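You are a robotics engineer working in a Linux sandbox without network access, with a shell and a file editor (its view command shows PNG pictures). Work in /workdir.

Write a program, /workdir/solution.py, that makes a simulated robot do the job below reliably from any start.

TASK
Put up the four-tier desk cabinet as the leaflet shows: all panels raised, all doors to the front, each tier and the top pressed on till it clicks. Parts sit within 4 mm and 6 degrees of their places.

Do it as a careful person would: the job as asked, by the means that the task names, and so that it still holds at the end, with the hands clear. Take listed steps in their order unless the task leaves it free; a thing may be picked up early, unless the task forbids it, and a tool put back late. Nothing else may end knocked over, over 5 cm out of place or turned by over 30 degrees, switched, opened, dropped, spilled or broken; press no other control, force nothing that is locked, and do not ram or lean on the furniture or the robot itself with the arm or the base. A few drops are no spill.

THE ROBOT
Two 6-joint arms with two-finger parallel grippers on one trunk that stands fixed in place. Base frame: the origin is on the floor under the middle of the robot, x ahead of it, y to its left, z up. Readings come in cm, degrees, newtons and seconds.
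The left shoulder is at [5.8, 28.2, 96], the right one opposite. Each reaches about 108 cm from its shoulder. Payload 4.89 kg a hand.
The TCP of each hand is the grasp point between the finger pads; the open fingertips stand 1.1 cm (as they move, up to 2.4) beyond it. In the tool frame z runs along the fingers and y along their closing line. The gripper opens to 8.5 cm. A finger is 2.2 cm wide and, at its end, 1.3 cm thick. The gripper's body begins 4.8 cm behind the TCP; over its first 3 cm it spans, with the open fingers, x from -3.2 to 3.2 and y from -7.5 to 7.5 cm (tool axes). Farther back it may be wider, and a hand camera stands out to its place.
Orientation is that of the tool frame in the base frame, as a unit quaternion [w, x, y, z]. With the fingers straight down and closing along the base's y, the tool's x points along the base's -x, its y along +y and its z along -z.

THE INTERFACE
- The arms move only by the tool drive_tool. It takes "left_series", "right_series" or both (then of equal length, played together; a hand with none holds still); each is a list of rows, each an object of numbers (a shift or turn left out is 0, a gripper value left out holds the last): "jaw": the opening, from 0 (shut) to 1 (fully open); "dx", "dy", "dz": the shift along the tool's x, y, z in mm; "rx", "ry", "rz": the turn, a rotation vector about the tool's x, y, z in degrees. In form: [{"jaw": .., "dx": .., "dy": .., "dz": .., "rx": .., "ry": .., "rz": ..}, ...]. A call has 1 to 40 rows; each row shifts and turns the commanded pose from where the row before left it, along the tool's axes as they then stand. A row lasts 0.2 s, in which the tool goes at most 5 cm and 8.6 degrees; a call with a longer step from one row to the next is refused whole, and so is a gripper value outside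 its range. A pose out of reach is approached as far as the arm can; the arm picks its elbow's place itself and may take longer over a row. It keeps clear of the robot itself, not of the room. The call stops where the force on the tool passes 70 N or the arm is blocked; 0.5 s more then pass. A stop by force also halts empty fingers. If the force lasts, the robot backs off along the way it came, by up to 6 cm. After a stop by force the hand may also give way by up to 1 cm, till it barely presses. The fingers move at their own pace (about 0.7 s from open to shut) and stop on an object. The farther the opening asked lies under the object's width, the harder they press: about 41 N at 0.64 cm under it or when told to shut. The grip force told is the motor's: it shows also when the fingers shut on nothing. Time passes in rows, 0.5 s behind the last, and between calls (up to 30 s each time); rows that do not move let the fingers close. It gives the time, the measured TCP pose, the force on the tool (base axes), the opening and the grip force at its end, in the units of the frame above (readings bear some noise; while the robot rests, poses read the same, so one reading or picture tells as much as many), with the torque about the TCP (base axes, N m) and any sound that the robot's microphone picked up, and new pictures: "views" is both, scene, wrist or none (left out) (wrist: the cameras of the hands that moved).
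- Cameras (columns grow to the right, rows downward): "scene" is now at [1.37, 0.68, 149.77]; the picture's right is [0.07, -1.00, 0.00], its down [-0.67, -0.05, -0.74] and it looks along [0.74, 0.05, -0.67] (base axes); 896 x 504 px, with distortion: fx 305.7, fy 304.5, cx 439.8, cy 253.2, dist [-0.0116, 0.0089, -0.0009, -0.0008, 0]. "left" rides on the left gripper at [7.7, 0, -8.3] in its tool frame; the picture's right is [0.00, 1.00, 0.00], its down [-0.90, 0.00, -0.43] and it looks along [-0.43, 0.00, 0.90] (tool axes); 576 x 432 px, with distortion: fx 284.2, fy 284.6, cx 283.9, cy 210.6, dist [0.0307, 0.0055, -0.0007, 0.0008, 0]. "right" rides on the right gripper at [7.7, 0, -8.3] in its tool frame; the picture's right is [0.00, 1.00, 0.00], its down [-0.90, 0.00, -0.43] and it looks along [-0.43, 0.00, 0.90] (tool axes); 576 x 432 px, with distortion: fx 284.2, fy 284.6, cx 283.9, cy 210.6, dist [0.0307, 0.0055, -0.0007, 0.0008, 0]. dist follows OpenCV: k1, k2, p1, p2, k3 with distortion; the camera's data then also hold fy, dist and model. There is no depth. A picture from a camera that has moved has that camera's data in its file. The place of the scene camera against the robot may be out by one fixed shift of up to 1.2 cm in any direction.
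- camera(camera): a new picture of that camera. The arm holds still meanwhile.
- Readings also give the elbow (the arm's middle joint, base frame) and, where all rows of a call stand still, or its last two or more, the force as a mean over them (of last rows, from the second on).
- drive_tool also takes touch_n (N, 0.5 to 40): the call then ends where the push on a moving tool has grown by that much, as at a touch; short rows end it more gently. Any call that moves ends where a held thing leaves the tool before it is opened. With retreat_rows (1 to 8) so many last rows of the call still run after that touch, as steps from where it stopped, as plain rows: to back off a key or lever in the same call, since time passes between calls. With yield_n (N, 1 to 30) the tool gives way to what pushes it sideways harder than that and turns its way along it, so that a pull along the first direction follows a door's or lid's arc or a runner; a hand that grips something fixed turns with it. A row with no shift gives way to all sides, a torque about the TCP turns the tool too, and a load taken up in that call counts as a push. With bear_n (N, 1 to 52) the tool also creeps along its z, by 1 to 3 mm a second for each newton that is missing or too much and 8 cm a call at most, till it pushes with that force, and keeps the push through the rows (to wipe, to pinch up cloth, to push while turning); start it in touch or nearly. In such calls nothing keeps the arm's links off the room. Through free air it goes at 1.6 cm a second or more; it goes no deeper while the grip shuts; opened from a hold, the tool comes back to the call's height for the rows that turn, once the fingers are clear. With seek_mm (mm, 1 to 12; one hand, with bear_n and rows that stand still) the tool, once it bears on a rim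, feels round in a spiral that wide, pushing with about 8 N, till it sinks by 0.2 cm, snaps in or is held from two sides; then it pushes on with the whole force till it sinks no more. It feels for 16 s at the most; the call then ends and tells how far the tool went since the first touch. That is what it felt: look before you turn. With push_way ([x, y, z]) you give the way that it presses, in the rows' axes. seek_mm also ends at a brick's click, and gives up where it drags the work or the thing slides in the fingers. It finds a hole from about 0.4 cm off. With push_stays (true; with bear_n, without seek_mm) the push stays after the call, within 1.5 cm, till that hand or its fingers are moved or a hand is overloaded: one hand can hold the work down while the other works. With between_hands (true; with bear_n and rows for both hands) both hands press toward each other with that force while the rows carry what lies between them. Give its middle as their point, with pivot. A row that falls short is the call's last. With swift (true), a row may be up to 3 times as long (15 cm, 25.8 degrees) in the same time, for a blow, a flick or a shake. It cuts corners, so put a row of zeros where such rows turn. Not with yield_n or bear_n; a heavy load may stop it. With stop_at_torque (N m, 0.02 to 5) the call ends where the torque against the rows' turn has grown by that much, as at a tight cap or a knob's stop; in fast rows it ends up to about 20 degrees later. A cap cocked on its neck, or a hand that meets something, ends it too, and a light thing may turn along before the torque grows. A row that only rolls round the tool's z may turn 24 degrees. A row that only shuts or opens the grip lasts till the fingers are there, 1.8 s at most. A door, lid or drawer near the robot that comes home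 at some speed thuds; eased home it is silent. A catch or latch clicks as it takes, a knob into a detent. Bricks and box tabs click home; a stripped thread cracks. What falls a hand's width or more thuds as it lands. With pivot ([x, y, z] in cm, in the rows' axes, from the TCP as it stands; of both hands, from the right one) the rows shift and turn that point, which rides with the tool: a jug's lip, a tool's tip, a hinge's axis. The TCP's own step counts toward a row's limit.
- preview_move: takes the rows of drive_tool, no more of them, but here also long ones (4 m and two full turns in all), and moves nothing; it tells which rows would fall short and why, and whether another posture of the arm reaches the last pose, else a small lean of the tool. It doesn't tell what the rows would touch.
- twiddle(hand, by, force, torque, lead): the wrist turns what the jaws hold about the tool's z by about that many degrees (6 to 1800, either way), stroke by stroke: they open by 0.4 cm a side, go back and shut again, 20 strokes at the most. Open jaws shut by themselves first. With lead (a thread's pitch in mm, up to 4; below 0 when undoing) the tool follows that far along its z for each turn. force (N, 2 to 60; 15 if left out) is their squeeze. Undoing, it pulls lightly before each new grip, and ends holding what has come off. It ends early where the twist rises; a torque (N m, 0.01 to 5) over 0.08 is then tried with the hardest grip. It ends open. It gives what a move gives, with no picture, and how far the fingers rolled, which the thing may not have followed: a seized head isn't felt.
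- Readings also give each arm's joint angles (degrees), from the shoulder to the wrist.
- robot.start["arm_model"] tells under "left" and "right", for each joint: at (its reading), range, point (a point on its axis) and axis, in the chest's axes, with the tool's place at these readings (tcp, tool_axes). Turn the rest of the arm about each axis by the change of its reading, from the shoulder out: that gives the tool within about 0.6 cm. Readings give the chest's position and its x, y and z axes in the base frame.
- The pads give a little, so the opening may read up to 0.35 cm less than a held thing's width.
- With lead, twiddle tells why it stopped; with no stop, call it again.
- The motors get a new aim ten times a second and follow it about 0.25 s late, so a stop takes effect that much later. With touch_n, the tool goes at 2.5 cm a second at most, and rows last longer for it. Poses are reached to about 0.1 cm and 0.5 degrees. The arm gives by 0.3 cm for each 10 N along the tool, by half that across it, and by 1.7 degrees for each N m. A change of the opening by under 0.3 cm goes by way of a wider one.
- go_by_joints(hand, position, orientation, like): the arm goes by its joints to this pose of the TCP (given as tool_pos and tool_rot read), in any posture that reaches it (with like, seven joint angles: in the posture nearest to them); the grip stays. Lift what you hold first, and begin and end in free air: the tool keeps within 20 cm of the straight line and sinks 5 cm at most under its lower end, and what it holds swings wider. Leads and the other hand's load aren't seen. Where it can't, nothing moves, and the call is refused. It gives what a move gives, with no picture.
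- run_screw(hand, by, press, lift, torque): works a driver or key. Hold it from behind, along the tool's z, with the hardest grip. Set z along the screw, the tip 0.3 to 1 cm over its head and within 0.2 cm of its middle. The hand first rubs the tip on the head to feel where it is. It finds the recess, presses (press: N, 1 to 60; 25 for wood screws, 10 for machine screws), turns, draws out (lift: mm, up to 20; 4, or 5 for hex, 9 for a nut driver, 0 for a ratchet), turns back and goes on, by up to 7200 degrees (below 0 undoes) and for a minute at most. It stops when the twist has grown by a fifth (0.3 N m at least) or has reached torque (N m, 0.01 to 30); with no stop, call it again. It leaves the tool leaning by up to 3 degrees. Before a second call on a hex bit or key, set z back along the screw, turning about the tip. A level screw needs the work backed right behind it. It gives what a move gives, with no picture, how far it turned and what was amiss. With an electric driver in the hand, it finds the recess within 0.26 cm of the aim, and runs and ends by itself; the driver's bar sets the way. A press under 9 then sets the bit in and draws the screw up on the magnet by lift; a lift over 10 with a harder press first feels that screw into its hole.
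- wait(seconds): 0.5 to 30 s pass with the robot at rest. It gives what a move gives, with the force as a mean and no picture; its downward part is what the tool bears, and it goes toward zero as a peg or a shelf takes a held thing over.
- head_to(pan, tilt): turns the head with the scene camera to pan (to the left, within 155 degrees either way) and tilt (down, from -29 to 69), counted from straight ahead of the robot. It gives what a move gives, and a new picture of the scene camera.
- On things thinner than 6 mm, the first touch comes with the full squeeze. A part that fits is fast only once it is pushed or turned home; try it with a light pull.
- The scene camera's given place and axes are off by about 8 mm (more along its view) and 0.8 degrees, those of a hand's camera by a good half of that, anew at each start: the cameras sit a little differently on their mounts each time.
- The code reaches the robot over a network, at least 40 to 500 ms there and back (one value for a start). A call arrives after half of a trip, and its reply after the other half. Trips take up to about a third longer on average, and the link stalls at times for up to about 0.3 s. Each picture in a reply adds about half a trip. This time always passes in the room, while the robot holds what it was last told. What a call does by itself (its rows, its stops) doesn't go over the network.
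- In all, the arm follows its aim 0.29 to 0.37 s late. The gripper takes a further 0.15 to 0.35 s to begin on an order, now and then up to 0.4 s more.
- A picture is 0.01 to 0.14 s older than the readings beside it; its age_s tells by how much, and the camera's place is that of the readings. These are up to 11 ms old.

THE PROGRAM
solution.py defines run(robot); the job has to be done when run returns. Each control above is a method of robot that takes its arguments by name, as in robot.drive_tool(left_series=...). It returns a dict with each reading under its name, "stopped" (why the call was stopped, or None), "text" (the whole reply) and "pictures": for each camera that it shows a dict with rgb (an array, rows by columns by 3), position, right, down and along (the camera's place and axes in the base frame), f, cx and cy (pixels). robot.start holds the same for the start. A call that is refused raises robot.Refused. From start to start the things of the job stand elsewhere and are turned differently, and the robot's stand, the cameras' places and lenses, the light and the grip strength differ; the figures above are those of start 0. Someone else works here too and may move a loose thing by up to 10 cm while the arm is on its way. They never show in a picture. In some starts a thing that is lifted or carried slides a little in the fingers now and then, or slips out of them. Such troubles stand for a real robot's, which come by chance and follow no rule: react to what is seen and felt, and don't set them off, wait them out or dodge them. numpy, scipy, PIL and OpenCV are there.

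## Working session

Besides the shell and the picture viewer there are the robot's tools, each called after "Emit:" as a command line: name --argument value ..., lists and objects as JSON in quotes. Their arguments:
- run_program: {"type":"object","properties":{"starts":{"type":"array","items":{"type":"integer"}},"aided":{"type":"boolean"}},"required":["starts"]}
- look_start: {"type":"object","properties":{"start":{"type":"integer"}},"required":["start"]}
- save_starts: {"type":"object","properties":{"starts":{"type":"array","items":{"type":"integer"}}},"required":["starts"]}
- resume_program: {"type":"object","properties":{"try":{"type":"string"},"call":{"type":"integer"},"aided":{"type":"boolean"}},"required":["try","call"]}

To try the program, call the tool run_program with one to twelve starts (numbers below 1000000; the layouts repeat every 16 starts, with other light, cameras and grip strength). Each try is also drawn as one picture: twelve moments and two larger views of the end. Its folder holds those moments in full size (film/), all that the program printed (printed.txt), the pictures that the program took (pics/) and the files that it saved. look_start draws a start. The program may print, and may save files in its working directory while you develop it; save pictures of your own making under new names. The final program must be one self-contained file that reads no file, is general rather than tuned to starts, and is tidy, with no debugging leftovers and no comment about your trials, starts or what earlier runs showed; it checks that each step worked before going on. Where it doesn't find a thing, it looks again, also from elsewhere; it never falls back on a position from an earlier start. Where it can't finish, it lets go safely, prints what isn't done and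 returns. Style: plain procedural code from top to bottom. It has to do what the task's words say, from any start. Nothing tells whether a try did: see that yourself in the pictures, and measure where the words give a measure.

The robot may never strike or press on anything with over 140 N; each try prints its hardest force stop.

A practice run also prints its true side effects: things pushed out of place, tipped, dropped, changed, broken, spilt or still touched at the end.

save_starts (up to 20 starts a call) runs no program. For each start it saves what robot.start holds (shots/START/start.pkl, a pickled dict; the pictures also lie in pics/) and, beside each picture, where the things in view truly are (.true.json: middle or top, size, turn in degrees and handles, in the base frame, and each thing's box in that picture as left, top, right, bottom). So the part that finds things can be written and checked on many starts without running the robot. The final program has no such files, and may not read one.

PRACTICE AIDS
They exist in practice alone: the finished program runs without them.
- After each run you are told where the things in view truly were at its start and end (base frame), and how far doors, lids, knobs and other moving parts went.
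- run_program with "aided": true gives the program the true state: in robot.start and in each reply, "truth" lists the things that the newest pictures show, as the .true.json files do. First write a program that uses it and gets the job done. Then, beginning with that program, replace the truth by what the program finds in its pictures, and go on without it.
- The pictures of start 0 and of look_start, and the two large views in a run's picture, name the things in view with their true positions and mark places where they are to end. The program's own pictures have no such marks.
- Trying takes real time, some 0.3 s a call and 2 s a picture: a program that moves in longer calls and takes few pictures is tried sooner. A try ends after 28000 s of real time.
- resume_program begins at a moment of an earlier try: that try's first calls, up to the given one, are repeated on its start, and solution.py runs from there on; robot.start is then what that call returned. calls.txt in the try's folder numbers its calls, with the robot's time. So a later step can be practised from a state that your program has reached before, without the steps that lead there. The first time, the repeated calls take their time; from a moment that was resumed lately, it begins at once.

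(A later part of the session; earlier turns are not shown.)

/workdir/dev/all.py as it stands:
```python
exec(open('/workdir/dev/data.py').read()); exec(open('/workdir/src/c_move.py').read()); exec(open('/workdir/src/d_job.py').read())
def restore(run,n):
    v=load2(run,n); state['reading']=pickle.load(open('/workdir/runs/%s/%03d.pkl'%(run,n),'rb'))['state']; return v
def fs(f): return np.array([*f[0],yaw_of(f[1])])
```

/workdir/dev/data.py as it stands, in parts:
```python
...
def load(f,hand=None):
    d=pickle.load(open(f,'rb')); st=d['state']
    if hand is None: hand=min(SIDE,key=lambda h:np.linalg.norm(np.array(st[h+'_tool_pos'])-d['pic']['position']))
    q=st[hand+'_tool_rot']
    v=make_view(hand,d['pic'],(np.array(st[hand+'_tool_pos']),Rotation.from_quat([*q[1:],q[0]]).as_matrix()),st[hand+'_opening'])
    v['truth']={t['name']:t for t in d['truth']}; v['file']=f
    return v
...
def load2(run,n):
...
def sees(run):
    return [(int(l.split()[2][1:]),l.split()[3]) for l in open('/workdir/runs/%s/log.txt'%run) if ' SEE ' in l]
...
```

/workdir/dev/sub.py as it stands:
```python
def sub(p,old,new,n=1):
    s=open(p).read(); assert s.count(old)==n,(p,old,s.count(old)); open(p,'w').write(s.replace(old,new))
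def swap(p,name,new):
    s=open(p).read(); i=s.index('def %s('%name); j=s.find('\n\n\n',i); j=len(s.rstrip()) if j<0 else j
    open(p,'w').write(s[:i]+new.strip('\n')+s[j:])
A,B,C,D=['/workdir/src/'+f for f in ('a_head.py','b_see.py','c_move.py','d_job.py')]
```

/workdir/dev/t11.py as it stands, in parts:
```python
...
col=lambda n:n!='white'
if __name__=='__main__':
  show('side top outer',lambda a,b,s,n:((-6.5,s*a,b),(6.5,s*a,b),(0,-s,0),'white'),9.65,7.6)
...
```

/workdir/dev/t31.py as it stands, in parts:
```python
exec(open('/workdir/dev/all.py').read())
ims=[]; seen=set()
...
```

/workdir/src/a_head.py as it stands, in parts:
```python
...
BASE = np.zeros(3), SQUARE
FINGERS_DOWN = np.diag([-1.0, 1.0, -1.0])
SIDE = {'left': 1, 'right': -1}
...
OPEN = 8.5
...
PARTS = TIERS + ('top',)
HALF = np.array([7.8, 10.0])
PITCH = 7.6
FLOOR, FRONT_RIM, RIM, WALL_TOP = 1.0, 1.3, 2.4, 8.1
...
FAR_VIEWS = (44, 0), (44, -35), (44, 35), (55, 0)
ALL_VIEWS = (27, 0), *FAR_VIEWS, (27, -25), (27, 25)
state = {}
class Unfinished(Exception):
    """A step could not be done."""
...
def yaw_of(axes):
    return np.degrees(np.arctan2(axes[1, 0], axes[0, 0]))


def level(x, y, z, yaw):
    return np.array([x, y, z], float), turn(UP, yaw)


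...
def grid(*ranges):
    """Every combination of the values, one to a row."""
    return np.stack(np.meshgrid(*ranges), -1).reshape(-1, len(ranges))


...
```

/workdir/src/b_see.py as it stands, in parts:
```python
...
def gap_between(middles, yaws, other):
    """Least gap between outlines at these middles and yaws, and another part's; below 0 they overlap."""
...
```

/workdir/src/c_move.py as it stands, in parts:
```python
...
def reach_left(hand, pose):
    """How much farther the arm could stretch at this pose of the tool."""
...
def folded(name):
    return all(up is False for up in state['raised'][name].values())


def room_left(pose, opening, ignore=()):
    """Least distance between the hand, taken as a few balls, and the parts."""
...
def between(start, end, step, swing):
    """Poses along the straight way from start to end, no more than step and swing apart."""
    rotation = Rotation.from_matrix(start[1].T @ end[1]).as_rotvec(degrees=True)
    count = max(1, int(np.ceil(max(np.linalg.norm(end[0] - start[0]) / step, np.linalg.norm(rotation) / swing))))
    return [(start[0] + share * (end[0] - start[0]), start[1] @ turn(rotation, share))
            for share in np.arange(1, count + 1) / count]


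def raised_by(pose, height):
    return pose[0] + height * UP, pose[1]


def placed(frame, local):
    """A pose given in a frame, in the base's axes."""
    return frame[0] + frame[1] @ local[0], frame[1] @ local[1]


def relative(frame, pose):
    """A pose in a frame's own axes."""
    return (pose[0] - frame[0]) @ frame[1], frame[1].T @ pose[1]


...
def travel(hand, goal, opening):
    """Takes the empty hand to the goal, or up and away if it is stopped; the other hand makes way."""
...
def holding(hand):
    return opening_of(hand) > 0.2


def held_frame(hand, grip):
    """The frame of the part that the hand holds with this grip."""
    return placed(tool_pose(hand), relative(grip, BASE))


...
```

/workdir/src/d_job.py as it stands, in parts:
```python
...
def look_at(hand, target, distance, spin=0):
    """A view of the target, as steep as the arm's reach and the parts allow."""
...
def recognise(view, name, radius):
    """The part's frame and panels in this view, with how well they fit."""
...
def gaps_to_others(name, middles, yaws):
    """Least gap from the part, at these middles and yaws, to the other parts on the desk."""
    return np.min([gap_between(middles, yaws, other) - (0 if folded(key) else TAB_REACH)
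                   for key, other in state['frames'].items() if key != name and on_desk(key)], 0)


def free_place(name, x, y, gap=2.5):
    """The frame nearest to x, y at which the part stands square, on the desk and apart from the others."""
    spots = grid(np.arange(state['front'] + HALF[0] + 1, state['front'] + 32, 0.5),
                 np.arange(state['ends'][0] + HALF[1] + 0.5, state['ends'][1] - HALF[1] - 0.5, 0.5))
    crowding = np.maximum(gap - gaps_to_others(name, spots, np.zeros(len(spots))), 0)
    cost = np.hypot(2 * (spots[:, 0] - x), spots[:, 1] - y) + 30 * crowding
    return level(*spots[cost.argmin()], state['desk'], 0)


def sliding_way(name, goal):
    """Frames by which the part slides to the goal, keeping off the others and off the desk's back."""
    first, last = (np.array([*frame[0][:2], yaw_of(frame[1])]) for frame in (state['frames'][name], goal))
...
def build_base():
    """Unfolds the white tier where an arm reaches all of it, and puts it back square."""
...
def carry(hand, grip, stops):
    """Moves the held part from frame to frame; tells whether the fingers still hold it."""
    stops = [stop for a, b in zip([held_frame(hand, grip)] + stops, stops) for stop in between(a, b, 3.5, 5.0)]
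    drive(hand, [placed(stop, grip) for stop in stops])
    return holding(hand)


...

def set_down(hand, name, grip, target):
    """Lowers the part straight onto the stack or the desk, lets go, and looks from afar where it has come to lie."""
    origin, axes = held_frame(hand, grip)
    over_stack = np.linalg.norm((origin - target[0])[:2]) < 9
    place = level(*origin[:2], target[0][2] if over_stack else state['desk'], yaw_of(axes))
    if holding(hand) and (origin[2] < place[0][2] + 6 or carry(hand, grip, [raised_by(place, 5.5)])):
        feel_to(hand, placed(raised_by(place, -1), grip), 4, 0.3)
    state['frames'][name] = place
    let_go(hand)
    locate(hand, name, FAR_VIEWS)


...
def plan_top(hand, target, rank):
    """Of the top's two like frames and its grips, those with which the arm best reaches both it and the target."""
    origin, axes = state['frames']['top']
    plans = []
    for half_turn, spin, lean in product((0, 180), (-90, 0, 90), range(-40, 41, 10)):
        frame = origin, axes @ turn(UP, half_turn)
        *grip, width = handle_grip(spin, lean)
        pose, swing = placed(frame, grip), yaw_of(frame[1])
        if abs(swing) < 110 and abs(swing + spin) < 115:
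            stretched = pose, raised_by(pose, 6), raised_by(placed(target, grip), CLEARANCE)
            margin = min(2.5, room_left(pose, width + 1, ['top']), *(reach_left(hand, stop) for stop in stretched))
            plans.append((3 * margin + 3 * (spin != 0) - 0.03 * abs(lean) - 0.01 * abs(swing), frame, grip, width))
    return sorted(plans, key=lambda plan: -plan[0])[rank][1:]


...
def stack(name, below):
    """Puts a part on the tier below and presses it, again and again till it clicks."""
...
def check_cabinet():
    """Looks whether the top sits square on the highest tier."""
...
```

```bash
cd /workdir; python dev/summ.py 025 | cut -c1-190
```

```text
    547 SEE #236 green [ 75.74 -32.96  73.99   0.24] 0.77 UU?f err [ 0.04  0.04 -0.01  0.24] [90, 90, 90, 0, 0, 0]
    851    #376 r 17  [ 78.47 -27.69  87.81] F [0.8, 0.0, -0.3] op 0.0 stopped in row 12 (right hand): the held thing left the tool; the commanded pose is now the measured one
    854  -> bring_over False
    854 set_down right top [ 0.   -0.79  3.74 90.  ] [ 78.34   2.33 104.39   0.32]
025_start17 {'survey': 1, 'SEE': 41, 'raise_panel': 17, 'slide': 5, 'take': 26, 'put_on': 5, 'seat': 4, 'press_home': 3} min share 0.66 max err [0.16 0.16 0.01 0.47] Fmax 4 ['912 END 4 73']
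    830 HELD #381 top 0.48 [-0.01  0.    0.04] [-0.04 -0.    0.07] expected [ 98.4  -21.04  73.99 -97.59] true [98.4, -21.0, 75.4] -7.0 0
    837 HELD #383 top 0.50 [ 0.03 -0.02 -0.03] [-0.12 -0.06 -0.06] expected [ 78.26 -24.94 108.07   0.54] true [78.3, -25.0, 109.4] 90.0 0
    840 HELD #385 top 0.52 [ 0.02 -0.06 -0.05] [-0.16 -0.02 -0.08] expected [ 78.67   3.95 108.83   0.54] true [78.7, 3.9, 110.1] 90.0 0
025_start18 {'survey': 1, 'SEE': 37, 'raise_panel': 16, 'slide': 5, 'take': 25, 'put_on': 4, 'seat': 4, 'press_home': 3} min share 0.70 max err [0.1  0.12 0.01 0.51] Fmax 8 ['859 END 4 73']
025_start20 {'survey': 1, 'SEE': 36, 'raise_panel': 16, 'slide': 5, 'take': 25, 'put_on': 4, 'seat': 4, 'press_home': 3} min share 0.77 max err [0.19 0.1  0.01 0.36] Fmax 10 ['814 END 4 73']
    794  -> take False
025_start21 {'survey': 1, 'SEE': 40, 'raise_panel': 16, 'slide': 5, 'take': 26, 'put_on': 4, 'seat': 4, 'press_home': 3} min share 0.73 max err [0.1  0.09 0.01 0.51] Fmax 12 ['856 END 4 73']
    208 SEE #83 white [ 70.81 -21.47  74.01   0.74] 0.79 UU?f err [0.01 0.03 0.01 0.13] [90, 90, 90, 0, 0, 0]
    801    #369 r 18  [ 76.24 -28.15  80.13] F [0.2, 0.6, -0.6] op 0.02 stopped in row 9 (right hand): the held thing left the tool; the commanded pose is now the measured one
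    803  -> bring_over False
    803 set_down right top [ 0.   -0.35  3.7  90.  ] [ 74.09   0.62 104.41   0.26]
    830    #384 r 15  [ 73.93 -28.64 112.03] F [-0.5, 0.8, -0.5] op 0.01 heard: thud stopped in row 15 (right hand): the held thing left the tool; the commanded pose is now the measured one
    835  -> bring_over False
    835 set_down right top [ 0.   -0.38  3.67 90.  ] [ 74.15   0.63 104.41   0.3 ]
    860    #399 r 13  [ 73.99 -28.66 112.16] F [-0.7, 0.8, -0.3] op 0.02 heard: thud
    864  -> bring_over False
    864 set_down right top [ 0.   -0.41  3.75 90.  ] [ 74.11   0.63 104.41   0.29]
025_start22 {'survey': 1, 'SEE': 49, 'raise_panel': 17, 'slide': 5, 'take': 28, 'put_on': 7, 'seat': 4, 'press_home': 3} min share 0.66 max err [0.12 0.09 0.01 0.64] Fmax 9 ['912 END 4 74']
    421 HELD #175 blue 0.19 [ 0.4  -0.09  0.02] [-0.46 -0.96 -0.02] expected [71.45 30.96 85.63  0.19] true [71.1, 31.1, 84.2] -90.0 1
    421  -> bring_over False
    421 set_down left blue [ -3.48   9.45   6.4  180.  ] [76.04  0.15 81.59  0.24]
    890  -> take False
    921 HELD #405 top 0.59 [ 0.04  0.03 -0.53] [3.77 0.1  0.07] expected [ 75.99   0.17 108.44   0.94] true [76.0, 0.1, 109.9] -89.0 0
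    921  -> bring_over False
    921 set_down right top [ 0.   -0.83  3.82 90.  ] [ 76.02   0.06 104.39   1.05]
025_start25 {'survey': 1, 'SEE': 46, 'raise_panel': 16, 'slide': 5, 'take': 27, 'put_on': 5, 'seat': 3, 'press_home': 3} min share 0.67 max err [0.14 0.1  0.01 0.4 ] Fmax 9 ['941 END 4 73']
025_start28 {'survey': 1, 'SEE': 36, 'raise_panel': 16, 'slide': 5, 'take': 25, 'put_on': 4, 'seat': 4, 'press_home': 3} min share 0.73 max err [0.12 0.2  0.02 0.23] Fmax 10 ['785 END 4 73']
025_start29 {'survey': 1, 'SEE': 36, 'raise_panel': 16, 'slide': 5, 'take': 25, 'put_on': 4, 'seat': 4, 'press_home': 3} min share 0.77 max err [0.13 0.11 0.01 0.53] Fmax 7 ['790 END 4 74']
    450    #196 r 10  [ 74.06 -32.92  78.99] F [0.2, 1.5, 6.4] op 0.48 heard: thud
    631 SEE #281 pink [98.9  23.21 74.01 -5.3 ] 0.80 ffff err [ 0.23 -0.03  0.01 -0.11] [0, 0, 0, 0, 0, 0]
    834    #376 r 18  [ 77.24 -22.27 101.  ] F [1.3, -0.2, -1.4] op 1.56 stopped in row 17 (right hand): the held thing left the tool; the commanded pose is now the measured one
    839 HELD #377 top 0.04 [-0.   -0.03  0.13] [-0.67  0.07  0.02] expected [ 77.93 -22.21  98.21   0.03] true [77.9, -22.0, 75.3] -90.0 0
    839  -> bring_over False
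    839 set_down right top [ -0.48   0.     2.82 180.  ] [ 77.51   6.79 104.41   0.  ]
025_start30 {'survey': 1, 'SEE': 40, 'raise_panel': 16, 'slide': 5, 'take': 26, 'put_on': 5, 'seat': 4, 'press_home': 3} min share 0.70 max err [0.23 0.06 0.01 0.26] Fmax 8 ['893 END 4 74']
    422 HELD #173 blue 0.14 [0.31 0.04 0.13] [-0.    0.31 -0.01] expected [71.59 27.93 85.64 -0.05] true [71.3, 28.2, 84.2] -90.0 1
    422  -> bring_over False
    422 set_down left blue [ -3.53   9.45   6.44 180.  ] [74.63 -1.19 81.6   0.16]
    640    #277 r 8  [69.94 -0.92 99.68] F [0.4, 0.2, -0.1] op 0.0 heard: thud stopped in row 7 (right hand): the held thing left the tool; the commanded pose is now the measured one
    643  -> bring_over False
    643 set_down right green [ -3.61  -9.45   6.4  180.  ] [74.64 -1.2  89.2   0.38]
    667 SEE #288 blue [69.99 -1.06 81.6  -0.11] 0.34 U??U err [ -6.61 -48.76   0.     5.89] [-1, 90, -1, -1, -1, -1]
    671 SEE #290 blue [69.92 17.23 81.6  -4.46] 0.25 UUUU err [ -6.68 -30.47   0.     1.54] [-1, -1, -1, -1, -1, -1]
    675 SEE #292 blue [72.7  20.16 81.6  85.97] 0.32 UUUU err [ -3.9  -27.54   0.    91.97] [-1, 90, -1, -1, -1, -1]
    680 SEE #294 blue [72.56 15.35 81.6  86.14] 0.38 UUU? err [ -4.04 -32.35   0.    92.14] [-1, -1, -1, -1, -1, -1]
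    684 SEE #296 blue [67.57 19.66 81.6  -1.21] 0.39 UUU? err [ -9.03 -28.04   0.     4.79] [-1, -1, -1, -1, -1, -1]
    689 SEE #298 blue [70.15  0.02 81.6  -0.5 ] 0.28 U??? err [ -6.45 -47.68   0.     5.5 ] [-1, 90, -1, -1, -1, -1]
    694 SEE #300 blue [ 72.47   7.39  81.6  -89.93] 0.27 ?U?U err [ -4.13 -40.31   0.   -83.93] [-1, 90, -1, -1, -1, -1]
025_start31 {'survey': 1, 'SEE': 40, 'raise_panel': 12, 'slide': 4, 'take': 19, 'put_on': 3, 'seat': 1, 'press_home': 1} min share 0.25 max err [ 9.03 48.76  0.   88.03] Fmax 2 ['699 END 1 7
```

```bash
cd /workdir; awk '$1>=625' runs/025_start31/log.txt | cut -c1-210 | head -50; grep -n "heard" runs/025_start31/log.txt | cut -c1-150; sed -n '/^41[0-9]/,/^44[0-9]/p' runs/025_start31/log.txt | cut -c1-160 | head -30
```

```text
625 SEE #270 green [ 70.94 -36.13  74.    -0.68] 0.82 UUUU err [ 0.04 -0.03  0.   -0.07] [90, 90, 90, 90, 0, 0]
625 take right [ 67.31 -45.53  80.32 179.32] 0.44 2.44 7
625    #271 r 4  [ 67.28 -45.58  87.31] F [0.0, 0.8, -0.3] op 2.43
628    #272 r 14 {'touch_n': 6} [ 67.23 -45.58  80.41] F [0.2, -0.4, -0.7] op 2.43
632    #273 r 1  [ 67.22 -45.58  80.4 ] F [-0.3, 0.1, -0.6] op 0.4
634  -> take True
634 put_on right green [ -3.52  -9.45   6.32 180.  ] [74.64 -1.2  89.2   0.38]
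634 bring_over right green [ -3.61  -9.45   6.4  180.  ] [71.7  24.83 74.    0.  ] [74.64 -1.2  89.2   0.38]
634 HELD #274 green 0.75 [-0.   -0.07 -0.05] [-0.3  -0.04 -0.13] expected [ 70.99 -36.18  74.02  -1.02] true [70.9, -36.2, 75.2] -91.0 0
634    #275 r 25  [68.23 15.29 99.81] F [0.6, 0.7, -1.9] op 0.4
640 HELD #276 green 0.74 [ 0.01 -0.04 -0.05] [-0.34  0.03 -0.1 ] expected [71.79 24.73 93.43  0.04] true [71.7, 24.7, 94.6] -90.0 0
640    #277 r 8  [69.94 -0.92 99.68] F [0.4, 0.2, -0.1] op 0.0 heard: thud stopped in row 7 (right hand): the held thing left the tool; the commanded pose is now the measured one
643  -> bring_over False
643 set_down right green [ -3.61  -9.45   6.4  180.  ] [74.64 -1.2  89.2   0.38]
643    #278 r 1  [69.86 -0.74 99.68] F [-1.1, -0.8, -0.2] op 2.01
645    #279 r 2  [ 69.76  -0.72 106.67] F [-0.2, 0.5, -0.2] op 2.01
646    #280 r 4  [ 64.71   8.48 106.44] F [0.1, -0.2, 0.3] op 8.47
648 SEE #281 green [70.93 21.57 74.   -3.72] 0.86 UUUU err [ 0.03 -0.13  0.    0.28] [-1, 90, 90, 90, 0, 0]
648    #282 r 6  [67.27 21.6  90.59] F [-0.1, 0.4, -0.4] op 8.47
654 SEE #283 green [70.95 21.61 74.   -3.76] 0.85 UUUU err [ 0.05 -0.09  0.   -0.11] [90, 90, 90, 90, 0, 0]
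654 unfold left green
654    #284 r 25  [ 51.89 -46.08 110.14] F [0.2, 0.1, 0.1] op 8.47
660    #285 l 9  [68.57 21.49 90.82] F [-0.4, 0.4, 0.6] op 8.51
663 SEE #286 green [70.91 21.57 74.   -3.65] 0.86 UUUU err [ 0.01 -0.13  0.    0.  ] [90, 90, 90, 90, 0, 0]
663    #287 l 11  [72.36 -1.21 98.34] F [0.4, 0.8, 0.0] op 8.51
667 SEE #288 blue [69.99 -1.06 81.6  -0.11] 0.34 U??U err [ -6.61 -48.76   0.     5.89] [-1, 90, -1, -1, -1, -1]
667    #289 l 5  [ 65.75  -1.1  114.14] F [-0.1, -0.1, -0.9] op 8.51
671 SEE #290 blue [69.92 17.23 81.6  -4.46] 0.25 UUUU err [ -6.68 -30.47   0.     1.54] [-1, -1, -1, -1, -1, -1]
671    #291 l 6  [ 67.46   3.9  113.95] F [-0.2, -0.5, -0.3] op 8.51
675 SEE #292 blue [72.7  20.16 81.6  85.97] 0.32 UUUU err [ -3.9  -27.54   0.    91.97] [-1, 90, -1, -1, -1, -1]
675    #293 l 10  [ 67.45  -6.22 114.1 ] F [0.1, 0.4, -0.7] op 8.51
680 SEE #294 blue [72.56 15.35 81.6  86.14] 0.38 UUU? err [ -4.04 -32.35   0.    92.14] [-1, -1, -1, -1, -1, -1]
680    #295 l 6  [ 61.68  -1.15 124.28] F [0.2, -0.4, 0.1] op 8.51
684 SEE #296 blue [67.57 19.66 81.6  -1.21] 0.39 UUU? err [ -9.03 -28.04   0.     4.79] [-1, -1, -1, -1, -1, -1]
684    #297 l 8  [72.36 -0.04 98.29] F [0.1, -0.4, -1.2] op 8.51
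689 SEE #298 blue [70.15  0.02 81.6  -0.5 ] 0.28 U??? err [ -6.45 -47.68   0.     5.5 ] [-1, 90, -1, -1, -1, -1]
689    #299 l 8  [72.58 -2.32 98.36] F [0.6, -0.1, -0.5] op 8.51
694 SEE #300 blue [ 72.47   7.39  81.6  -89.93] 0.27 ?U?U err [ -4.13 -40.31   0.   -83.93] [-1, 90, -1, -1, -1, -1]
694    #301 l 12  [ 51.69  45.96 109.79] F [0.0, 0.0, 0.2] op 8.51
699 END 1 74.0 61.900898454460844 (np.float64(-53.67128636314546), np.float64(54.46211916727721)) {'left': array([ 0.28,  0.3 ,  0.33,  0.21,  0.03, -0.02]), 'right': array([-0.25, -0.5 ,  0.32,  0.15, -0.44, -
251:473    #202 l 8 {'touch_n': 4} [74.54 -1.17 85.07] F [0.2, 0.0, -0.1] op 0.0 heard: snap stopped in row 7 (left hand): the force on the tool chang
347:640    #277 r 8  [69.94 -0.92 99.68] F [0.4, 0.2, -0.1] op 0.0 heard: thud stopped in row 7 (right hand): the held thing left the tool; the comman
410 SEE #167 blue [71.21 43.48 74.    0.12] 0.88 UUUU err [ 0.01 -0.09  0.    0.12] [90, 90, 90, 90, 0, 0]
410 take left [  67.67   52.92   80.32 -179.88] 0.44 2.44 7
410    #168 l 4  [67.67 52.96 87.28] F [-0.3, 0.1, 0.4] op 2.43
412    #169 l 14 {'touch_n': 6} [67.67 52.95 80.44] F [0.6, -0.3, -0.3] op 2.43
417    #170 l 1  [67.66 52.94 80.44] F [0.2, -0.8, 0.2] op 0.39
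419  -> take True
419 put_on left blue [ -3.52   9.45   6.32 180.  ] [74.63 -1.19 81.6   0.16]
419 bring_over left blue [ -3.53   9.45   6.44 180.  ] [71.7  27.83 74.    0.  ] [74.63 -1.19 81.6   0.16]
419 HELD #171 blue 0.71 [ 0.08 -0.04  0.03] [ 0.21 -0.06  0.05] expected [71.25 43.52 73.99  0.36] true [71.2, 43.5, 75.2] -90.0 0
419    #172 l 9  [68.02 37.42 92.08] F [0.3, -0.4, -2.4] op 0.39
422 HELD #173 blue 0.14 [0.31 0.04 0.13] [-0.    0.31 -0.01] expected [71.59 27.93 85.64 -0.05] true [71.3, 28.2, 84.2] -90.0 1
422  -> bring_over False
422 set_down left blue [ -3.53   9.45   6.44 180.  ] [74.63 -1.19 81.6   0.16]
422    #174 l 2  [68.13 37.43 85.89] F [-0.2, -0.3, -2.0] op 0.39
424    #175 l 22 {'touch_n': 4} [68.05 37.35 82.93] F [0.4, -0.1, -1.0] op 0.39 stopped in row 13 (left hand): the force on the tool changed by as much as was a
427    #176 l 1  [68.06 37.35 82.95] F [-0.1, 0.9, 0.0] op 2.36
429    #177 l 2  [68.08 37.23 89.96] F [0.6, -0.6, -0.1] op 2.36
430    #178 l 6  [ 62.78  28.01 106.46] F [-0.8, 0.0, 0.5] op 8.53
432 SEE #179 blue [71.44 27.82 74.    0.09] 0.90 UUUU err [ 0.04 -0.08  0.    0.09] [90, 90, 90, 90, 0, 0]
432    #180 l 5  [68.86 27.75 90.68] F [-0.4, 0.3, 0.2] op 8.53
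435 SEE #181 blue [71.47 27.83 74.    0.13] 0.84 UUUU err [ 0.07 -0.07  0.    0.13] [90, 90, 90, 90, 0, 0]
435 unfold left blue
435    #182 l 2  [69.11 27.86 90.7 ] F [-0.2, 0.4, 0.5] op 8.53
437 SEE #183 blue [71.48 27.81 74.    0.09] 0.85 UUUU err [ 0.08 -0.09  0.    0.09] [90, 90, 90, 90, 0, 0]
437    #184 l 8  [72.13 -1.2  90.81] F [0.1, 1.1, -0.3] op 8.53
440 SEE #185 white [74.62 -1.19 74.    0.2 ] 0.83 UUUU err [ 0.02 -0.09  0.    0.2 ] [90, 90, 90, 90, 0, 0]
```

View /workdir/runs/025_start31/film.png

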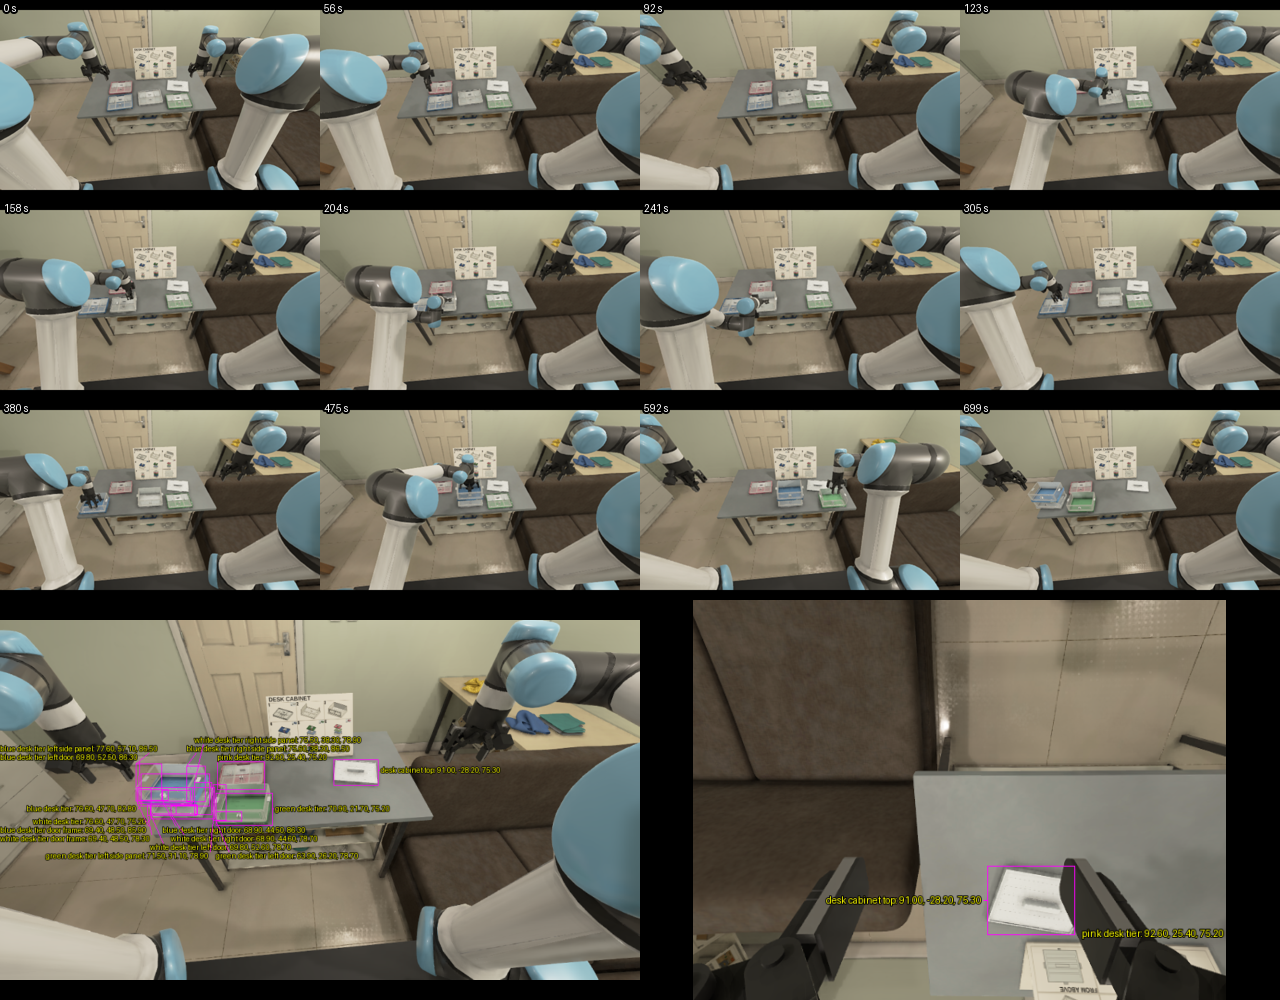

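```bash
cd /workdir; awk '$1>=780 && $1<=822' runs/025_start21/log.txt | cut -c1-170; echo; awk '$1>=876 && $1<=945' runs/025_start25/log.txt | cut -c1-170; echo; awk '$1>=436 && $1<=462' runs/025_start30/log.txt | cut -c1-170
```

```text
783 SEE #356 top [ 99.71 -17.    73.99  -0.91] 0.94  err [ 0.01  0.   -0.01  0.09] [-1, -1, -1, -1, -1, -1]
783 take right [ 99.27 -16.99  76.71 179.09] 8.0 8.5 4
783    #357 r 4  [ 99.23 -17.08  80.72] F [0.0, -0.5, -0.1] op 8.5
785    #358 r 9 {'touch_n': 6} [ 99.35 -16.89  76.71] F [0.1, 0.6, 0.3] op 8.5
788    #359 r 1  [ 99.31 -16.84  77.5 ] F [-2.4, 0.3, 11.5] op 0.02
790    #360 r 1  [ 99.28 -16.84  77.47] F [-0.1, -0.3, -1.1] op 8.48
793    #361 r 1  [ 99.32 -17.05  79.93] F [-0.2, 0.8, -0.3] op 8.48
794  -> take False
794    #362 r 13  [ 72.35 -20.6  122.24] F [0.3, -0.1, 0.1] op 8.48
806 SEE #363 pink [78.    0.62 96.79  0.75] 0.78 UUUU err [-0.    0.02 -0.01  0.14] [90, 90, 90, 90, 0, 0]
806    #364 r 11  [ 74.15   0.6  113.23] F [0.5, -0.3, 0.7] op 8.48
812 SEE #365 pink [78.04  0.58 96.79  0.83] 0.76 UUUU err [ 0.04 -0.02 -0.01  0.22] [90, 90, 90, 90, 0, 0]
812    #366 r 17  [ 93.46 -19.44  89.57] F [0.8, 0.5, 0.2] op 8.48
818 SEE #367 top [ 95.2  -12.7   73.99   0.57] 0.96  err [-0.    0.   -0.01 -0.43] [-1, -1, -1, -1, -1, -1]
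818    #368 r 4  [ 87.87 -18.63  88.03] F [0.8, 0.3, -0.2] op 8.48
820 SEE #369 top [ 95.22 -12.71  73.99   0.49] 0.84  err [ 0.02 -0.01 -0.01 -0.51] [-1, -1, -1, -1, -1, -1]
820 take right [ 95.23 -14.25  77.68  90.49] 1.4 3.4 4
820    #370 r 31  [ 95.26 -14.33  81.62] F [0.1, -0.6, -0.7] op 3.42

878 SEE #384 top [ 91.24 -26.5   73.99  -0.87] 0.99  err [ 0.04  0.   -0.01  0.13] [-1, -1, -1, -1, -1, -1]
878 take right [ 91.23 -26.91  77.69  89.13] 1.4 3.4 4
878    #385 r 13  [ 90.95 -27.11  81.66] F [-1.9, 0.4, 0.4] op 3.45
882    #386 r 8 {'touch_n': 6} [ 91.2  -26.79  77.85] F [-0.9, -0.3, 0.9] op 3.45
884    #387 r 1  [ 91.31 -27.02  77.64] F [-0.7, 0.7, 0.0] op 3.45
885    #388 r 1  [ 91.3  -27.01  77.64] F [0.6, 0.3, -0.2] op 0.01
887    #389 r 1  [ 91.3  -27.02  77.64] F [-0.4, -0.2, 0.0] op 3.4
889    #390 r 1  [ 91.28 -27.05  81.71] F [0.2, 0.3, -0.7] op 3.4
890  -> take False
890    #391 r 23  [ 71.87  -0.04 113.31] F [-0.5, -0.4, -0.1] op 8.49
895 SEE #392 pink [76.02  0.06 96.79  1.05] 0.67 UUUU err [ 0.05 -0.04 -0.01  0.13] [90, 90, 90, 90, 0, 0]
895    #393 r 16  [ 88.92 -26.4   90.63] F [0.1, -0.5, -0.8] op 8.49
901 SEE #394 top [ 86.73 -21.75  73.99  -0.62] 0.94  err [ 0.03 -0.05 -0.01  0.38] [-1, -1, -1, -1, -1, -1]
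901    #395 r 3  [ 84.53 -21.69  90.82] F [-0.4, 0.5, 0.0] op 8.49
904 SEE #396 top [ 86.67 -21.71  73.99  -0.6 ] 0.97  err [-0.03 -0.01 -0.01  0.4 ] [-1, -1, -1, -1, -1, -1]
904 take right [ 86.66 -22.53  77.77  89.4 ] 1.4 3.4 4
904    #397 r 13  [ 86.49 -22.65  81.79] F [0.5, 0.7, 0.8] op 3.41
908    #398 r 9 {'touch_n': 6} [ 86.82 -22.57  77.84] F [0.8, -0.4, -0.1] op 3.41
910    #399 r 1  [ 86.55 -22.54  77.78] F [-0.4, 0.9, -0.5] op 3.41
912    #400 r 1  [ 86.53 -22.54  77.81] F [0.1, -0.3, 1.9] op 1.39
913  -> take True
913 put_on right top [ 0.   -0.82  3.78 90.  ] [ 76.02   0.06 104.39   1.05]
913 bring_over right top [ 0.   -0.83  3.82 90.  ] [ 76.   -28.75  73.99   0.  ] [ 76.02   0.06 104.39   1.05]
913 HELD #401 top 0.96 [ 0.    0.02 -0.06] [0.02 0.22 0.03] expected [ 86.56 -21.71  73.99  -0.48] true [86.5, -21.7, 75.4] -90.0 0
913    #402 r 17  [ 76.2  -29.79 112.02] F [0.2, 0.3, -1.2] op 1.39
918 HELD #403 top 0.91 [0.02 0.02 0.08] [-0.06  0.    0.08] expected [ 76.18 -28.92 108.15  -0.07] true [76.2, -28.9, 109.6] -90.0 1
918    #404 r 9  [ 76.    -0.68 112.32] F [-0.2, 0.1, -0.6] op 1.39
921 HELD #405 top 0.59 [ 0.04  0.03 -0.53] [3.77 0.1  0.07] expected [ 75.99   0.17 108.44   0.94] true [76.0, 0.1, 109.9] -89.0 0
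921  -> bring_over False
921 set_down right top [ 0.   -0.83  3.82 90.  ] [ 76.02   0.06 104.39   1.05]
921    #406 r 18 {'touch_n': 4} [ 75.94  -0.72 108.21] F [0.8, -1.8, -2.8] op 1.39 heard: snap stopped in row 17 (right hand): the force on the tool changed by as much as
926    #407 r 1  [ 75.96  -0.71 108.3 ] F [0.5, 0.1, -0.4] op 3.4
928    #408 r 2  [ 75.85  -0.62 115.36] F [-0.1, 0.5, 0.4] op 3.4
929    #409 r 13  [ 59.33   0.07 133.45] F [0.7, 0.3, 0.3] op 8.53
932 SEE #410 top [ 76.04   0.05 104.39   1.04] 0.82  err [ 0.04 -0.05 -0.01  0.04] [-1, -1, -1, -1, -1, -1]
932    #411 r 5  [ 70.66  -0.08 120.57] F [-0.4, 0.1, -0.2] op 8.53
935 SEE #412 top [ 75.98   0.08 104.39   1.  ] 0.83  err [-0.02 -0.02 -0.01  0.  ] [-1, -1, -1, -1, -1, -1]
935 check_cabinet
935    #413 r 2  [ 70.78   0.1  120.43] F [0.2, 0.6, -0.9] op 8.48
937 SEE #414 top [ 75.96   0.11 104.39   1.01] 0.85  err [-0.04  0.01 -0.01  0.01] [-1, -1, -1, -1, -1, -1]
937    #415 r 12  [ 52.22 -46.09 109.78] F [0.1, 0.6, -0.4] op 8.48
941 END 4 73.99 61.20498287685757 (np.float64(-54.25085303136139), np.float64(55.29738441703869)) {'left': array([ 0.24,  0.04,  0.79,  0.33, -0.09,  0.07]), 'right': arr

436 stack green blue
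436 unfold right green
436    #189 l 11  [ 51.76  46.29 109.9 ] F [-1.2, 0.0, -0.4] op 0.0
439    #190 r 11  [ 74.72 -17.33  90.73] F [-0.6, 0.3, 0.2] op 8.52
442 SEE #191 green [ 77.2  -17.06  74.01   6.15] 0.98 ffff err [0.1  0.01 0.01 0.04] [0, 0, 0, 0, 0, 0]
442 slide right green [ 74.53 -28.09  74.01   0.  ]
442 take right [  77.12  -22.09   78.81 -173.85] 0.47 2.4 4
442    #192 r 4  [ 77.14 -21.92  83.04] F [0.2, 0.8, -0.2] op 2.45
445    #193 r 9 {'touch_n': 6} [ 77.13 -22.02  78.62] F [-0.1, -0.9, 0.4] op 2.45
448    #194 r 1  [ 77.15 -22.05  78.78] F [0.0, 0.4, -0.4] op 2.45
449    #195 r 1  [ 77.07 -22.05  78.76] F [0.1, -0.2, 0.6] op 0.51
450  -> take True
450    #196 r 10  [ 74.06 -32.92  78.99] F [0.2, 1.5, 6.4] op 0.48 heard: thud
453    #197 r 1  [ 74.03 -32.95  78.98] F [-0.2, 0.4, -0.2] op 2.48
455    #198 r 2  [ 74.17 -33.37  85.9 ] F [-0.1, 0.2, 0.2] op 2.48
457    #199 r 3  [ 72.12 -27.67  90.87] F [-0.3, 0.0, 0.2] op 8.52
459 SEE #200 green [ 74.72 -27.89  74.01   0.23] 0.95 ffff err [ 0.08  0.05  0.01 -0.07] [0, 0, 0, 0, 0, 0]
459 raise_panel right green left
459 take right [ 74.7  -23.46  78.69 -89.77] 2.8 4.4 9 2.3
459    #201 r 13  [ 74.76 -23.5   87.67] F [0.5, 0.5, -0.1] op 4.41
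```

```bash
cd /workdir; cat > dev/plan.py <<'E'
"""kinematic dry run of the planning. usage: plan.py seed count move [jitter]"""
exec(open('/workdir/dev/all.py').read())
import re, copy, os
LAY='/workdir/dev/layouts.pkl'
if not os.path.exists(LAY):
    L={}
    for r in sorted(glob.glob('/workdir/runs/02[45]_*')):
        r=r.split('/')[-1]; k=sees(r)[0][0]; own=pickle.load(open('/workdir/runs/%s/%03d.pkl'%(r,k),'rb'))['own']
        L[int(r.split('start')[1])%16]={k:own[k] for k in('frames','front','ends','desk')}
    pickle.dump(L,open(LAY,'wb'))
L=pickle.load(open(LAY,'rb'))
T={}; OP={}; HELD={}; NOTE=[]; EV={}
def note(*a): NOTE.append(' '.join(str(x) for x in a))
tool_pose=lambda h:T[h]
opening_of=lambda h:OP[h]
def real_gap(name,fr):
    g=50; who=None
    for k,o in state['frames'].items():
        if k==name: continue
        top=o[0][2]+(2.6 if k=='top' else 3.2 if folded(k) else WALL_TOP)
        if fr[0][2]>top+0.2 or fr[0][2]+8.1<o[0][2]: continue
        x=gap_between(fr[0],yaw_of(fr[1]),o)-(0 if folded(k) else 0.9)
        if x<g: g,who=x,k
    return g,who
def drive(hand,poses,opening=None,step=4.5,swing=8.,**o):
    now=T[hand]; ok=True
    for g in poses:
        for p in between(now,g,2,8):
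            now=p; r=reach_left(hand,p)
            if r<-0.4 and ok: note('reach',hand,EV.get('job'),'%.1f'%r,p[0]); ok=False
            if HELD.get('hand')==hand:
                fr=placed(p,relative(HELD['grip'],BASE)); gp,who=real_gap(HELD['name'],fr)
                if gp<HELD['min'][0]: HELD['min']=(gp,who)
                HELD['room']=min(HELD['room'],room_left(p,OP[hand],[HELD['name']]))
                e=min(fr[0][0]-state['front'],fr[0][1]-state['ends'][0],state['ends'][1]-fr[0][1])
                HELD['edge']=min(HELD['edge'],e); HELD['far']=max(HELD['far'],fr[0][0])
    T[hand]=now
    if opening is not None: OP[hand]=opening
    return ok
def set_fingers(h,o): OP[h]=o; return o
def feel_to(h,p,f,step=.5): return drive(h,[p])
look=lambda h:1
def take(hand,pose,width,opening,height,squeeze=0.):
    name=EV['name']
    if EV.get('move')==name and rng.random()<EV['p']: EV['move']=None; shove(name); return False
    if not travel(hand,raised_by(pose,height),opening): note('no way',hand,EV['job']); return False
    if not drive(hand,[pose]): return False
    r=room_left(pose,opening,[name])
    if r<-0.3: note('room',EV['job'],'%.1f'%r)
    OP[hand]=width
    if not squeeze: HELD.update(hand=hand,name=name,grip=relative(state['frames'][name],pose),min=(50,None),room=50,edge=50,far=0,first=real_gap(name,state['frames'][name])[0],x0=state['frames'][name][0][0])
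    return True
_let_go=let_go
def done():
    if HELD:
        if HELD['min'][0]<min(0.0,HELD['first']-.2): note('hit',EV['job'],HELD['min'][1],'%.1f'%HELD['min'][0])
        if HELD['room']<-0.5: note('handroom',EV['job'],'%.1f'%HELD['room'])
        if HELD['edge']<4: note('edge',EV['job'],'%.1f'%HELD['edge'])
        if HELD['far']>max(HELD['x0']+.5,94): note('far',EV['job'],'%.1f'%HELD['far'])
    HELD.clear()
def let_go(h): done(); _let_go(h)
def locate(hand,name,views=ALL_VIEWS):
    for d,s in views:
        if look_at(hand,state['frames'][name][0],d,s):
            if d<30 or look_at(hand,state['frames'][name][0],27,0):
                state['raised'][name]={p:u is not False for p,u in state['raised'][name].items()}
                return state['frames'][name]
    raise Unfinished('no view of '+name)
see_held=lambda h,n,e:(e,1.)
def seat(hand,name,grip,target):
    done(); drive(hand,[placed(target,grip)]); return True
def press_till_click(h,n): state['clicks']=PARTS.index(n)
_ph=press_home
def press_home(h,n):
    global feel_to
    f=feel_to; feel_to=lambda h,p,force,step=.5:drive(h,[p]) and step>.3
    _ph(h,n); feel_to=f
def wrap(f,i):
    def g(*a):
        old=dict(EV); EV['name']=a[i]; EV['job']=f.__name__+':'+a[i]+(':'+a[2] if f.__name__=='raise_panel' else ''); EV['n']=EV.get('n',0)+1
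        r=f(*a); EV['name'],EV['job']=old.get('name'),old.get('job'); return r
    return g
slide=wrap(slide,1); raise_panel=wrap(raise_panel,1); stack=wrap(stack,0)
def shove(name,amount=10,least=4):
    f=state['frames'][name]
    for _ in range(200):
        a=rng.uniform(0,7); d=rng.uniform(least,amount); g=level(f[0][0]+d*np.cos(a),f[0][1]+d*np.sin(a),f[0][2],yaw_of(f[1])+rng.uniform(-4,4))
        if real_gap(name,g)[0]>.5 and state['front']+8<g[0][0]<max(f[0][0],96) and state['ends'][0]+10<g[0][1]<state['ends'][1]-10:
            state['frames'][name]=g; EV['moved']=(name,fs(f).round(1),fs(g).round(1)); return
def episode(k,seed,move,jitter):
    global rng
    rng=np.random.default_rng(seed); state.update(copy.deepcopy(L[k%16])); state['clicks']=0
    state['front']+=rng.uniform(-1,1)*jitter; state['ends']=tuple(np.array(state['ends'])+rng.uniform(-1,1,2)*jitter)
    state['raised']={n:{} if n=='top' else dict(FOLDED) for n in PARTS}
    NOTE.clear(); EV.clear(); HELD.clear()
    if jitter>1:
        for n in PARTS: shove(n,jitter,0)
        EV.pop('moved',0)
    if move: EV['move']=PARTS[rng.integers(5)]; EV['p']=1 if EV['move']=='top' or move==1 else .3
    for h,s in SIDE.items(): T[h]=np.array([52.,46*s,110]),FINGERS_DOWN; OP[h]=OPEN
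    w0=state['frames']['white'][0].copy()
    try:
        build_base()
        for b,n in zip(PARTS,PARTS[1:]): stack(n,b)
        check_cabinet()
    except Unfinished as e: note('UNFINISHED',e)
    d=np.linalg.norm(state['frames']['white'][0]-w0)
    if d>4.2 and EV.get('moved',[0])[0]!='white': note('white moved %.1f'%d)
    return list(dict.fromkeys(NOTE))
if __name__=='__main__':
    seed,count,move=map(int,sys.argv[1:4]); jitter=float(sys.argv[4]) if len(sys.argv)>4 else 1; bad=0
    for k in range(seed,seed+count):
        N=episode(k,k,move,jitter)
        if N: bad+=1; print(k,k%16,EV.get('moved',''),'|',' ; '.join(N[:3]+N[3:][-1:])[:260],flush=True)
    print('bad',bad,'of',count)
E
time python dev/plan.py 0 48 0
```

```text
15 15  | hit stack:green blue -11.4 ; handroom stack:green -3.5
17 1  | hit stack:green blue -11.9 ; handroom stack:green -3.5
31 15  | hit stack:green blue -12.0 ; handroom stack:green -3.5
47 15  | hit stack:green blue -11.7 ; handroom stack:green -3.5
bad 4 of 48
real	0m53.800s
user	0m50.656s
sys	0m3.017s
```

```bash
cd /workdir; python - <<'E'
exec(open('dev/sub.py').read())
swap(D,'free_place','''
def free_place(name, x, y, gap=2.5):
    """The frame nearest to x, y at which the part stands square, on the desk and apart from the others."""
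    low, high = state['ends'][0] + HALF[1] + 0.5, state['ends'][1] - HALF[1] - 0.5
    y = np.clip(y, low, high)
    spots = grid(np.arange(state['front'] + HALF[0] + 1, state['front'] + 32, 0.5),
                 np.arange(max(low, y - 16), min(high, y + 16), 0.5))
    crowding = np.maximum(gap - gaps_to_others(name, spots, np.zeros(len(spots))), 0)
    cost = np.hypot(2 * (spots[:, 0] - x), spots[:, 1] - y) + 30 * crowding
    return level(*spots[cost.argmin()], state['desk'], 0)
''')
E
(python dev/plan.py 0 160 0 2 > /tmp/p0.txt &  python dev/plan.py 1000 160 1 > /tmp/p1.txt; wait); cat /tmp/p0.txt; cat /tmp/p1.txt
```

```text
22 6  | no way right stack:top
38 6  | no way right stack:top
69 5  | no way right stack:top ; room stack:top -0.6 ; handroom stack:top -0.6
75 11  | no way right stack:top
107 11  | no way right stack:top
133 5  | no way right stack:top
155 11  | no way right stack:top
bad 7 of 160
1013 5 ('top', array([ 99.7, -17. ,  74. ,  -1. ]), array([99. , -9.9, 74. , -0.4])) | no way right stack:top ; UNFINISHED the top part is not on
1086 14 ('pink', array([98.8, 23.2, 74. , -5.5]), array([97.8, 15.6, 74. , -1.7])) | room slide:pink -0.9 ; handroom slide:pink -0.9
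1154 2 ('top', array([ 98.4, -21.1,  74. , -97.4]), array([ 97.9, -12.3,  74. , -97.7])) | reach right stack:top -0.7 [ 77.88   3.33 113.34] ; reach right None -0.7 [ 77.32   3.36 115.5 ]
bad 3 of 160
```

```bash
cd /workdir; cat > dev/t32.py <<'E'
"""false positives: seek the next part on the stack when it is not there"""
exec(open('/workdir/dev/all.py').read())
out={}
for r in sorted(glob.glob('/workdir/runs/'+sys.argv[1])):
    r=r.split('/')[-1]
    for k,name in sees(r):
        if name=='top': continue
        d=pickle.load(open('/workdir/runs/%s/%03d.pkl'%(r,k),'rb'))['own']
        i=PARTS.index(name)
        if d['clicks']!=i or not all(d['raised'][name].values()) or (name=='white' and not all(d['raised']['blue'].values())): continue
        v=load2(r,k); n=PARTS[i+1]; t=raised_by(state['frames'][name],PITCH); state['frames'][n]=t
        fit,st,sh=recognise(v,n,12); out.setdefault(n,[]).append((round(sh,2),round(fit[0][2]-t[0][2],1)))
for n,o in out.items(): print(n,[(float(a),float(b)) for a,b in sorted(o)[::-1][:8]],len(o))
E
python dev/t32.py '02[45]_*'
```

```text
blue [(0.56, -0.2), (0.47, -0.1), (0.44, -0.0), (0.39, 0.2), (0.38, 0.3), (0.34, 0.8), (0.34, 0.3), (0.32, 0.3)] 19
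green [(0.39, 0.3), (0.35, -1.1), (0.3, -0.1), (0.29, -0.1), (0.27, 1.2), (0.27, 0.3), (0.26, 0.1), (0.24, 0.0)] 25
pink [(0.37, 0.3), (0.37, -0.4), (0.36, 0.5), (0.33, 0.2), (0.32, -0.4), (0.28, 0.1), (0.26, -0.2), (0.22, -0.6)] 16
top [(0.61, -1.8), (0.59, -3.0), (0.53, -0.2), (0.52, 0.3), (0.52, 0.2), (0.52, 0.1), (0.5, -0.1), (0.49, 0.5)] 26
```

```bash
cd /workdir; python - <<'E'
exec(open('dev/sub.py').read())
swap(D,'locate','''
def find(hand, name, views):
    """Measures a part from close by; if it is not where it was, looks for it from farther off and from the sides."""
    for distance, spin in views:
        for _ in range(3):
            frame = state['frames'][name]
            view = look_at(hand, frame[0], distance, spin)
            if view is None:
                break
            fit, states, share = recognise(view, name, 12 if distance < 30 else 24)
            if share < 0.55:
                break
            state['frames'][name] = fit
            if distance < 30 and np.linalg.norm(fit[0] - frame[0]) < 2.5:
                state['raised'][name] = states
                return True
            distance, spin = 27, 0
    return False


def locate(hand, name, guesses=()):
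    """The part's frame, sought where it last was, or from afar at each of the guesses."""
    for guess in guesses or [state['frames'][name]]:
        state['frames'][name] = guess
        if find(hand, name, FAR_VIEWS if guesses else ALL_VIEWS):
            return state['frames'][name]
    raise Unfinished('the %s part was not found' % name)
''')
swap(D,'set_down','''
def set_down(hand, name, grip, beside, target):
    """Lowers the part straight onto the stack or the desk, lets go, and looks where it has come to lie."""
    origin, axes = held_frame(hand, grip)
    over_stack = np.linalg.norm((origin - target[0])[:2]) < 9
    place = level(*origin[:2], target[0][2] if over_stack else state['desk'], yaw_of(axes))
    if holding(hand) and (origin[2] < place[0][2] + 6 or carry(hand, grip, [raised_by(place, 5.5)])):
        feel_to(hand, placed(raised_by(place, -1), grip), 4, 0.3)
    if not over_stack:
        guesses = place, target
    elif holding(hand):
        guesses = place, beside
    else:
        guesses = beside, place
    let_go(hand)
    locate(hand, name, guesses)
''')
sub(D,"    set_down(hand, name, grip, target)","    set_down(hand, name, grip, beside, target)")
sub(D,"""            margin = min(2.5, room_left(pose, width + 1, ['top']), *(reach_left(hand, stop) for stop in stretched))
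""","""            margin = min(2.5, room_left(pose, width + 1, ['top']), *(reach_left(hand, stop) for stop in stretched))
""")
s=open('dev/plan.py').read().replace("def locate(hand,name,views=ALL_VIEWS):\n    for d,s in views:","def locate(hand,name,guesses=()):\n    for d,s in ALL_VIEWS:"); open('dev/plan.py','w').write(s)
E
cat > dev/t33.py <<'E'
import sys; args=sys.argv[1:]; __name__='x'
exec(open('/workdir/dev/plan.py').read())
_fw=free_way
def free_way(hand,goal,opening):
    w=_fw(hand,goal,opening)
    if w is None and EV.get('job')=='stack:top':
        s=T[hand]; print('start',s[0],s[1][:,2],'%.1f %.1f'%(reach_left(hand,s),room_left(s,opening)),'goal',goal[0],goal[1][:,2],goal[1][:,0],'%.1f %.1f'%(reach_left(hand,goal),room_left(goal,opening)))
        print('  direct reach',np.array([reach_left(hand,p) for p in between(s,goal,2,10)]),'room',np.array([room_left(p,opening) for p in between(s,goal,2,10)]))
    return w
for a in args: print(a,episode(int(a),int(a),0,2),fs(state['frames']['white']))
E
python dev/t33.py 22 69 75
```

```text
start [ 88.11 -21.08  90.74] [-0.  0. -1.] 5.6 4.8 goal [ 90.52 -21.08  81.56] [ 0.  0. -1.] [-0.05  1.    0.  ] 5.0 3.2
  direct reach [5.63 5.61 5.57 5.52 5.45 5.37 5.27 5.16 5.04] room [4.67 3.42 2.23 1.23 0.68 0.79 1.55 2.73 3.17]
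22 ['no way right stack:top'] [73.49 -0.12 74.01 -0.  ]
start [ 85.2  -21.12  89.84] [ 0.5   0.18 -0.85] 21.7 3.1 goal [ 99.04 -16.01  80.59] [ 0.17  0.01 -0.98] [-0.98 -0.03 -0.17] -0.3 1.4
  direct reach [19.44 17.11 14.74 12.32  9.87  7.38  4.86  2.31 -0.27] room [2.34 1.64 0.96 0.52 0.8  1.03 0.54 1.13 1.4 ]
69 ['no way right stack:top', 'room stack:top -0.6', 'handroom stack:top -0.6'] [78.16 -0.68 73.99  0.  ]
start [ 89.21 -29.43  90.72] [ 0.  0. -1.] 6.2 4.4 goal [ 91.63 -29.43  81.54] [ 0.  0. -1.] [-0.  1.  0.] 5.6 3.2
  direct reach [6.19 6.17 6.13 6.07 6.   5.92 5.82 5.7  5.57] room [4.99 3.93 2.72 1.62 0.73 0.43 0.89 1.94 3.17]
75 ['no way right stack:top'] [76.05 -7.87 73.99 -0.  ]
```

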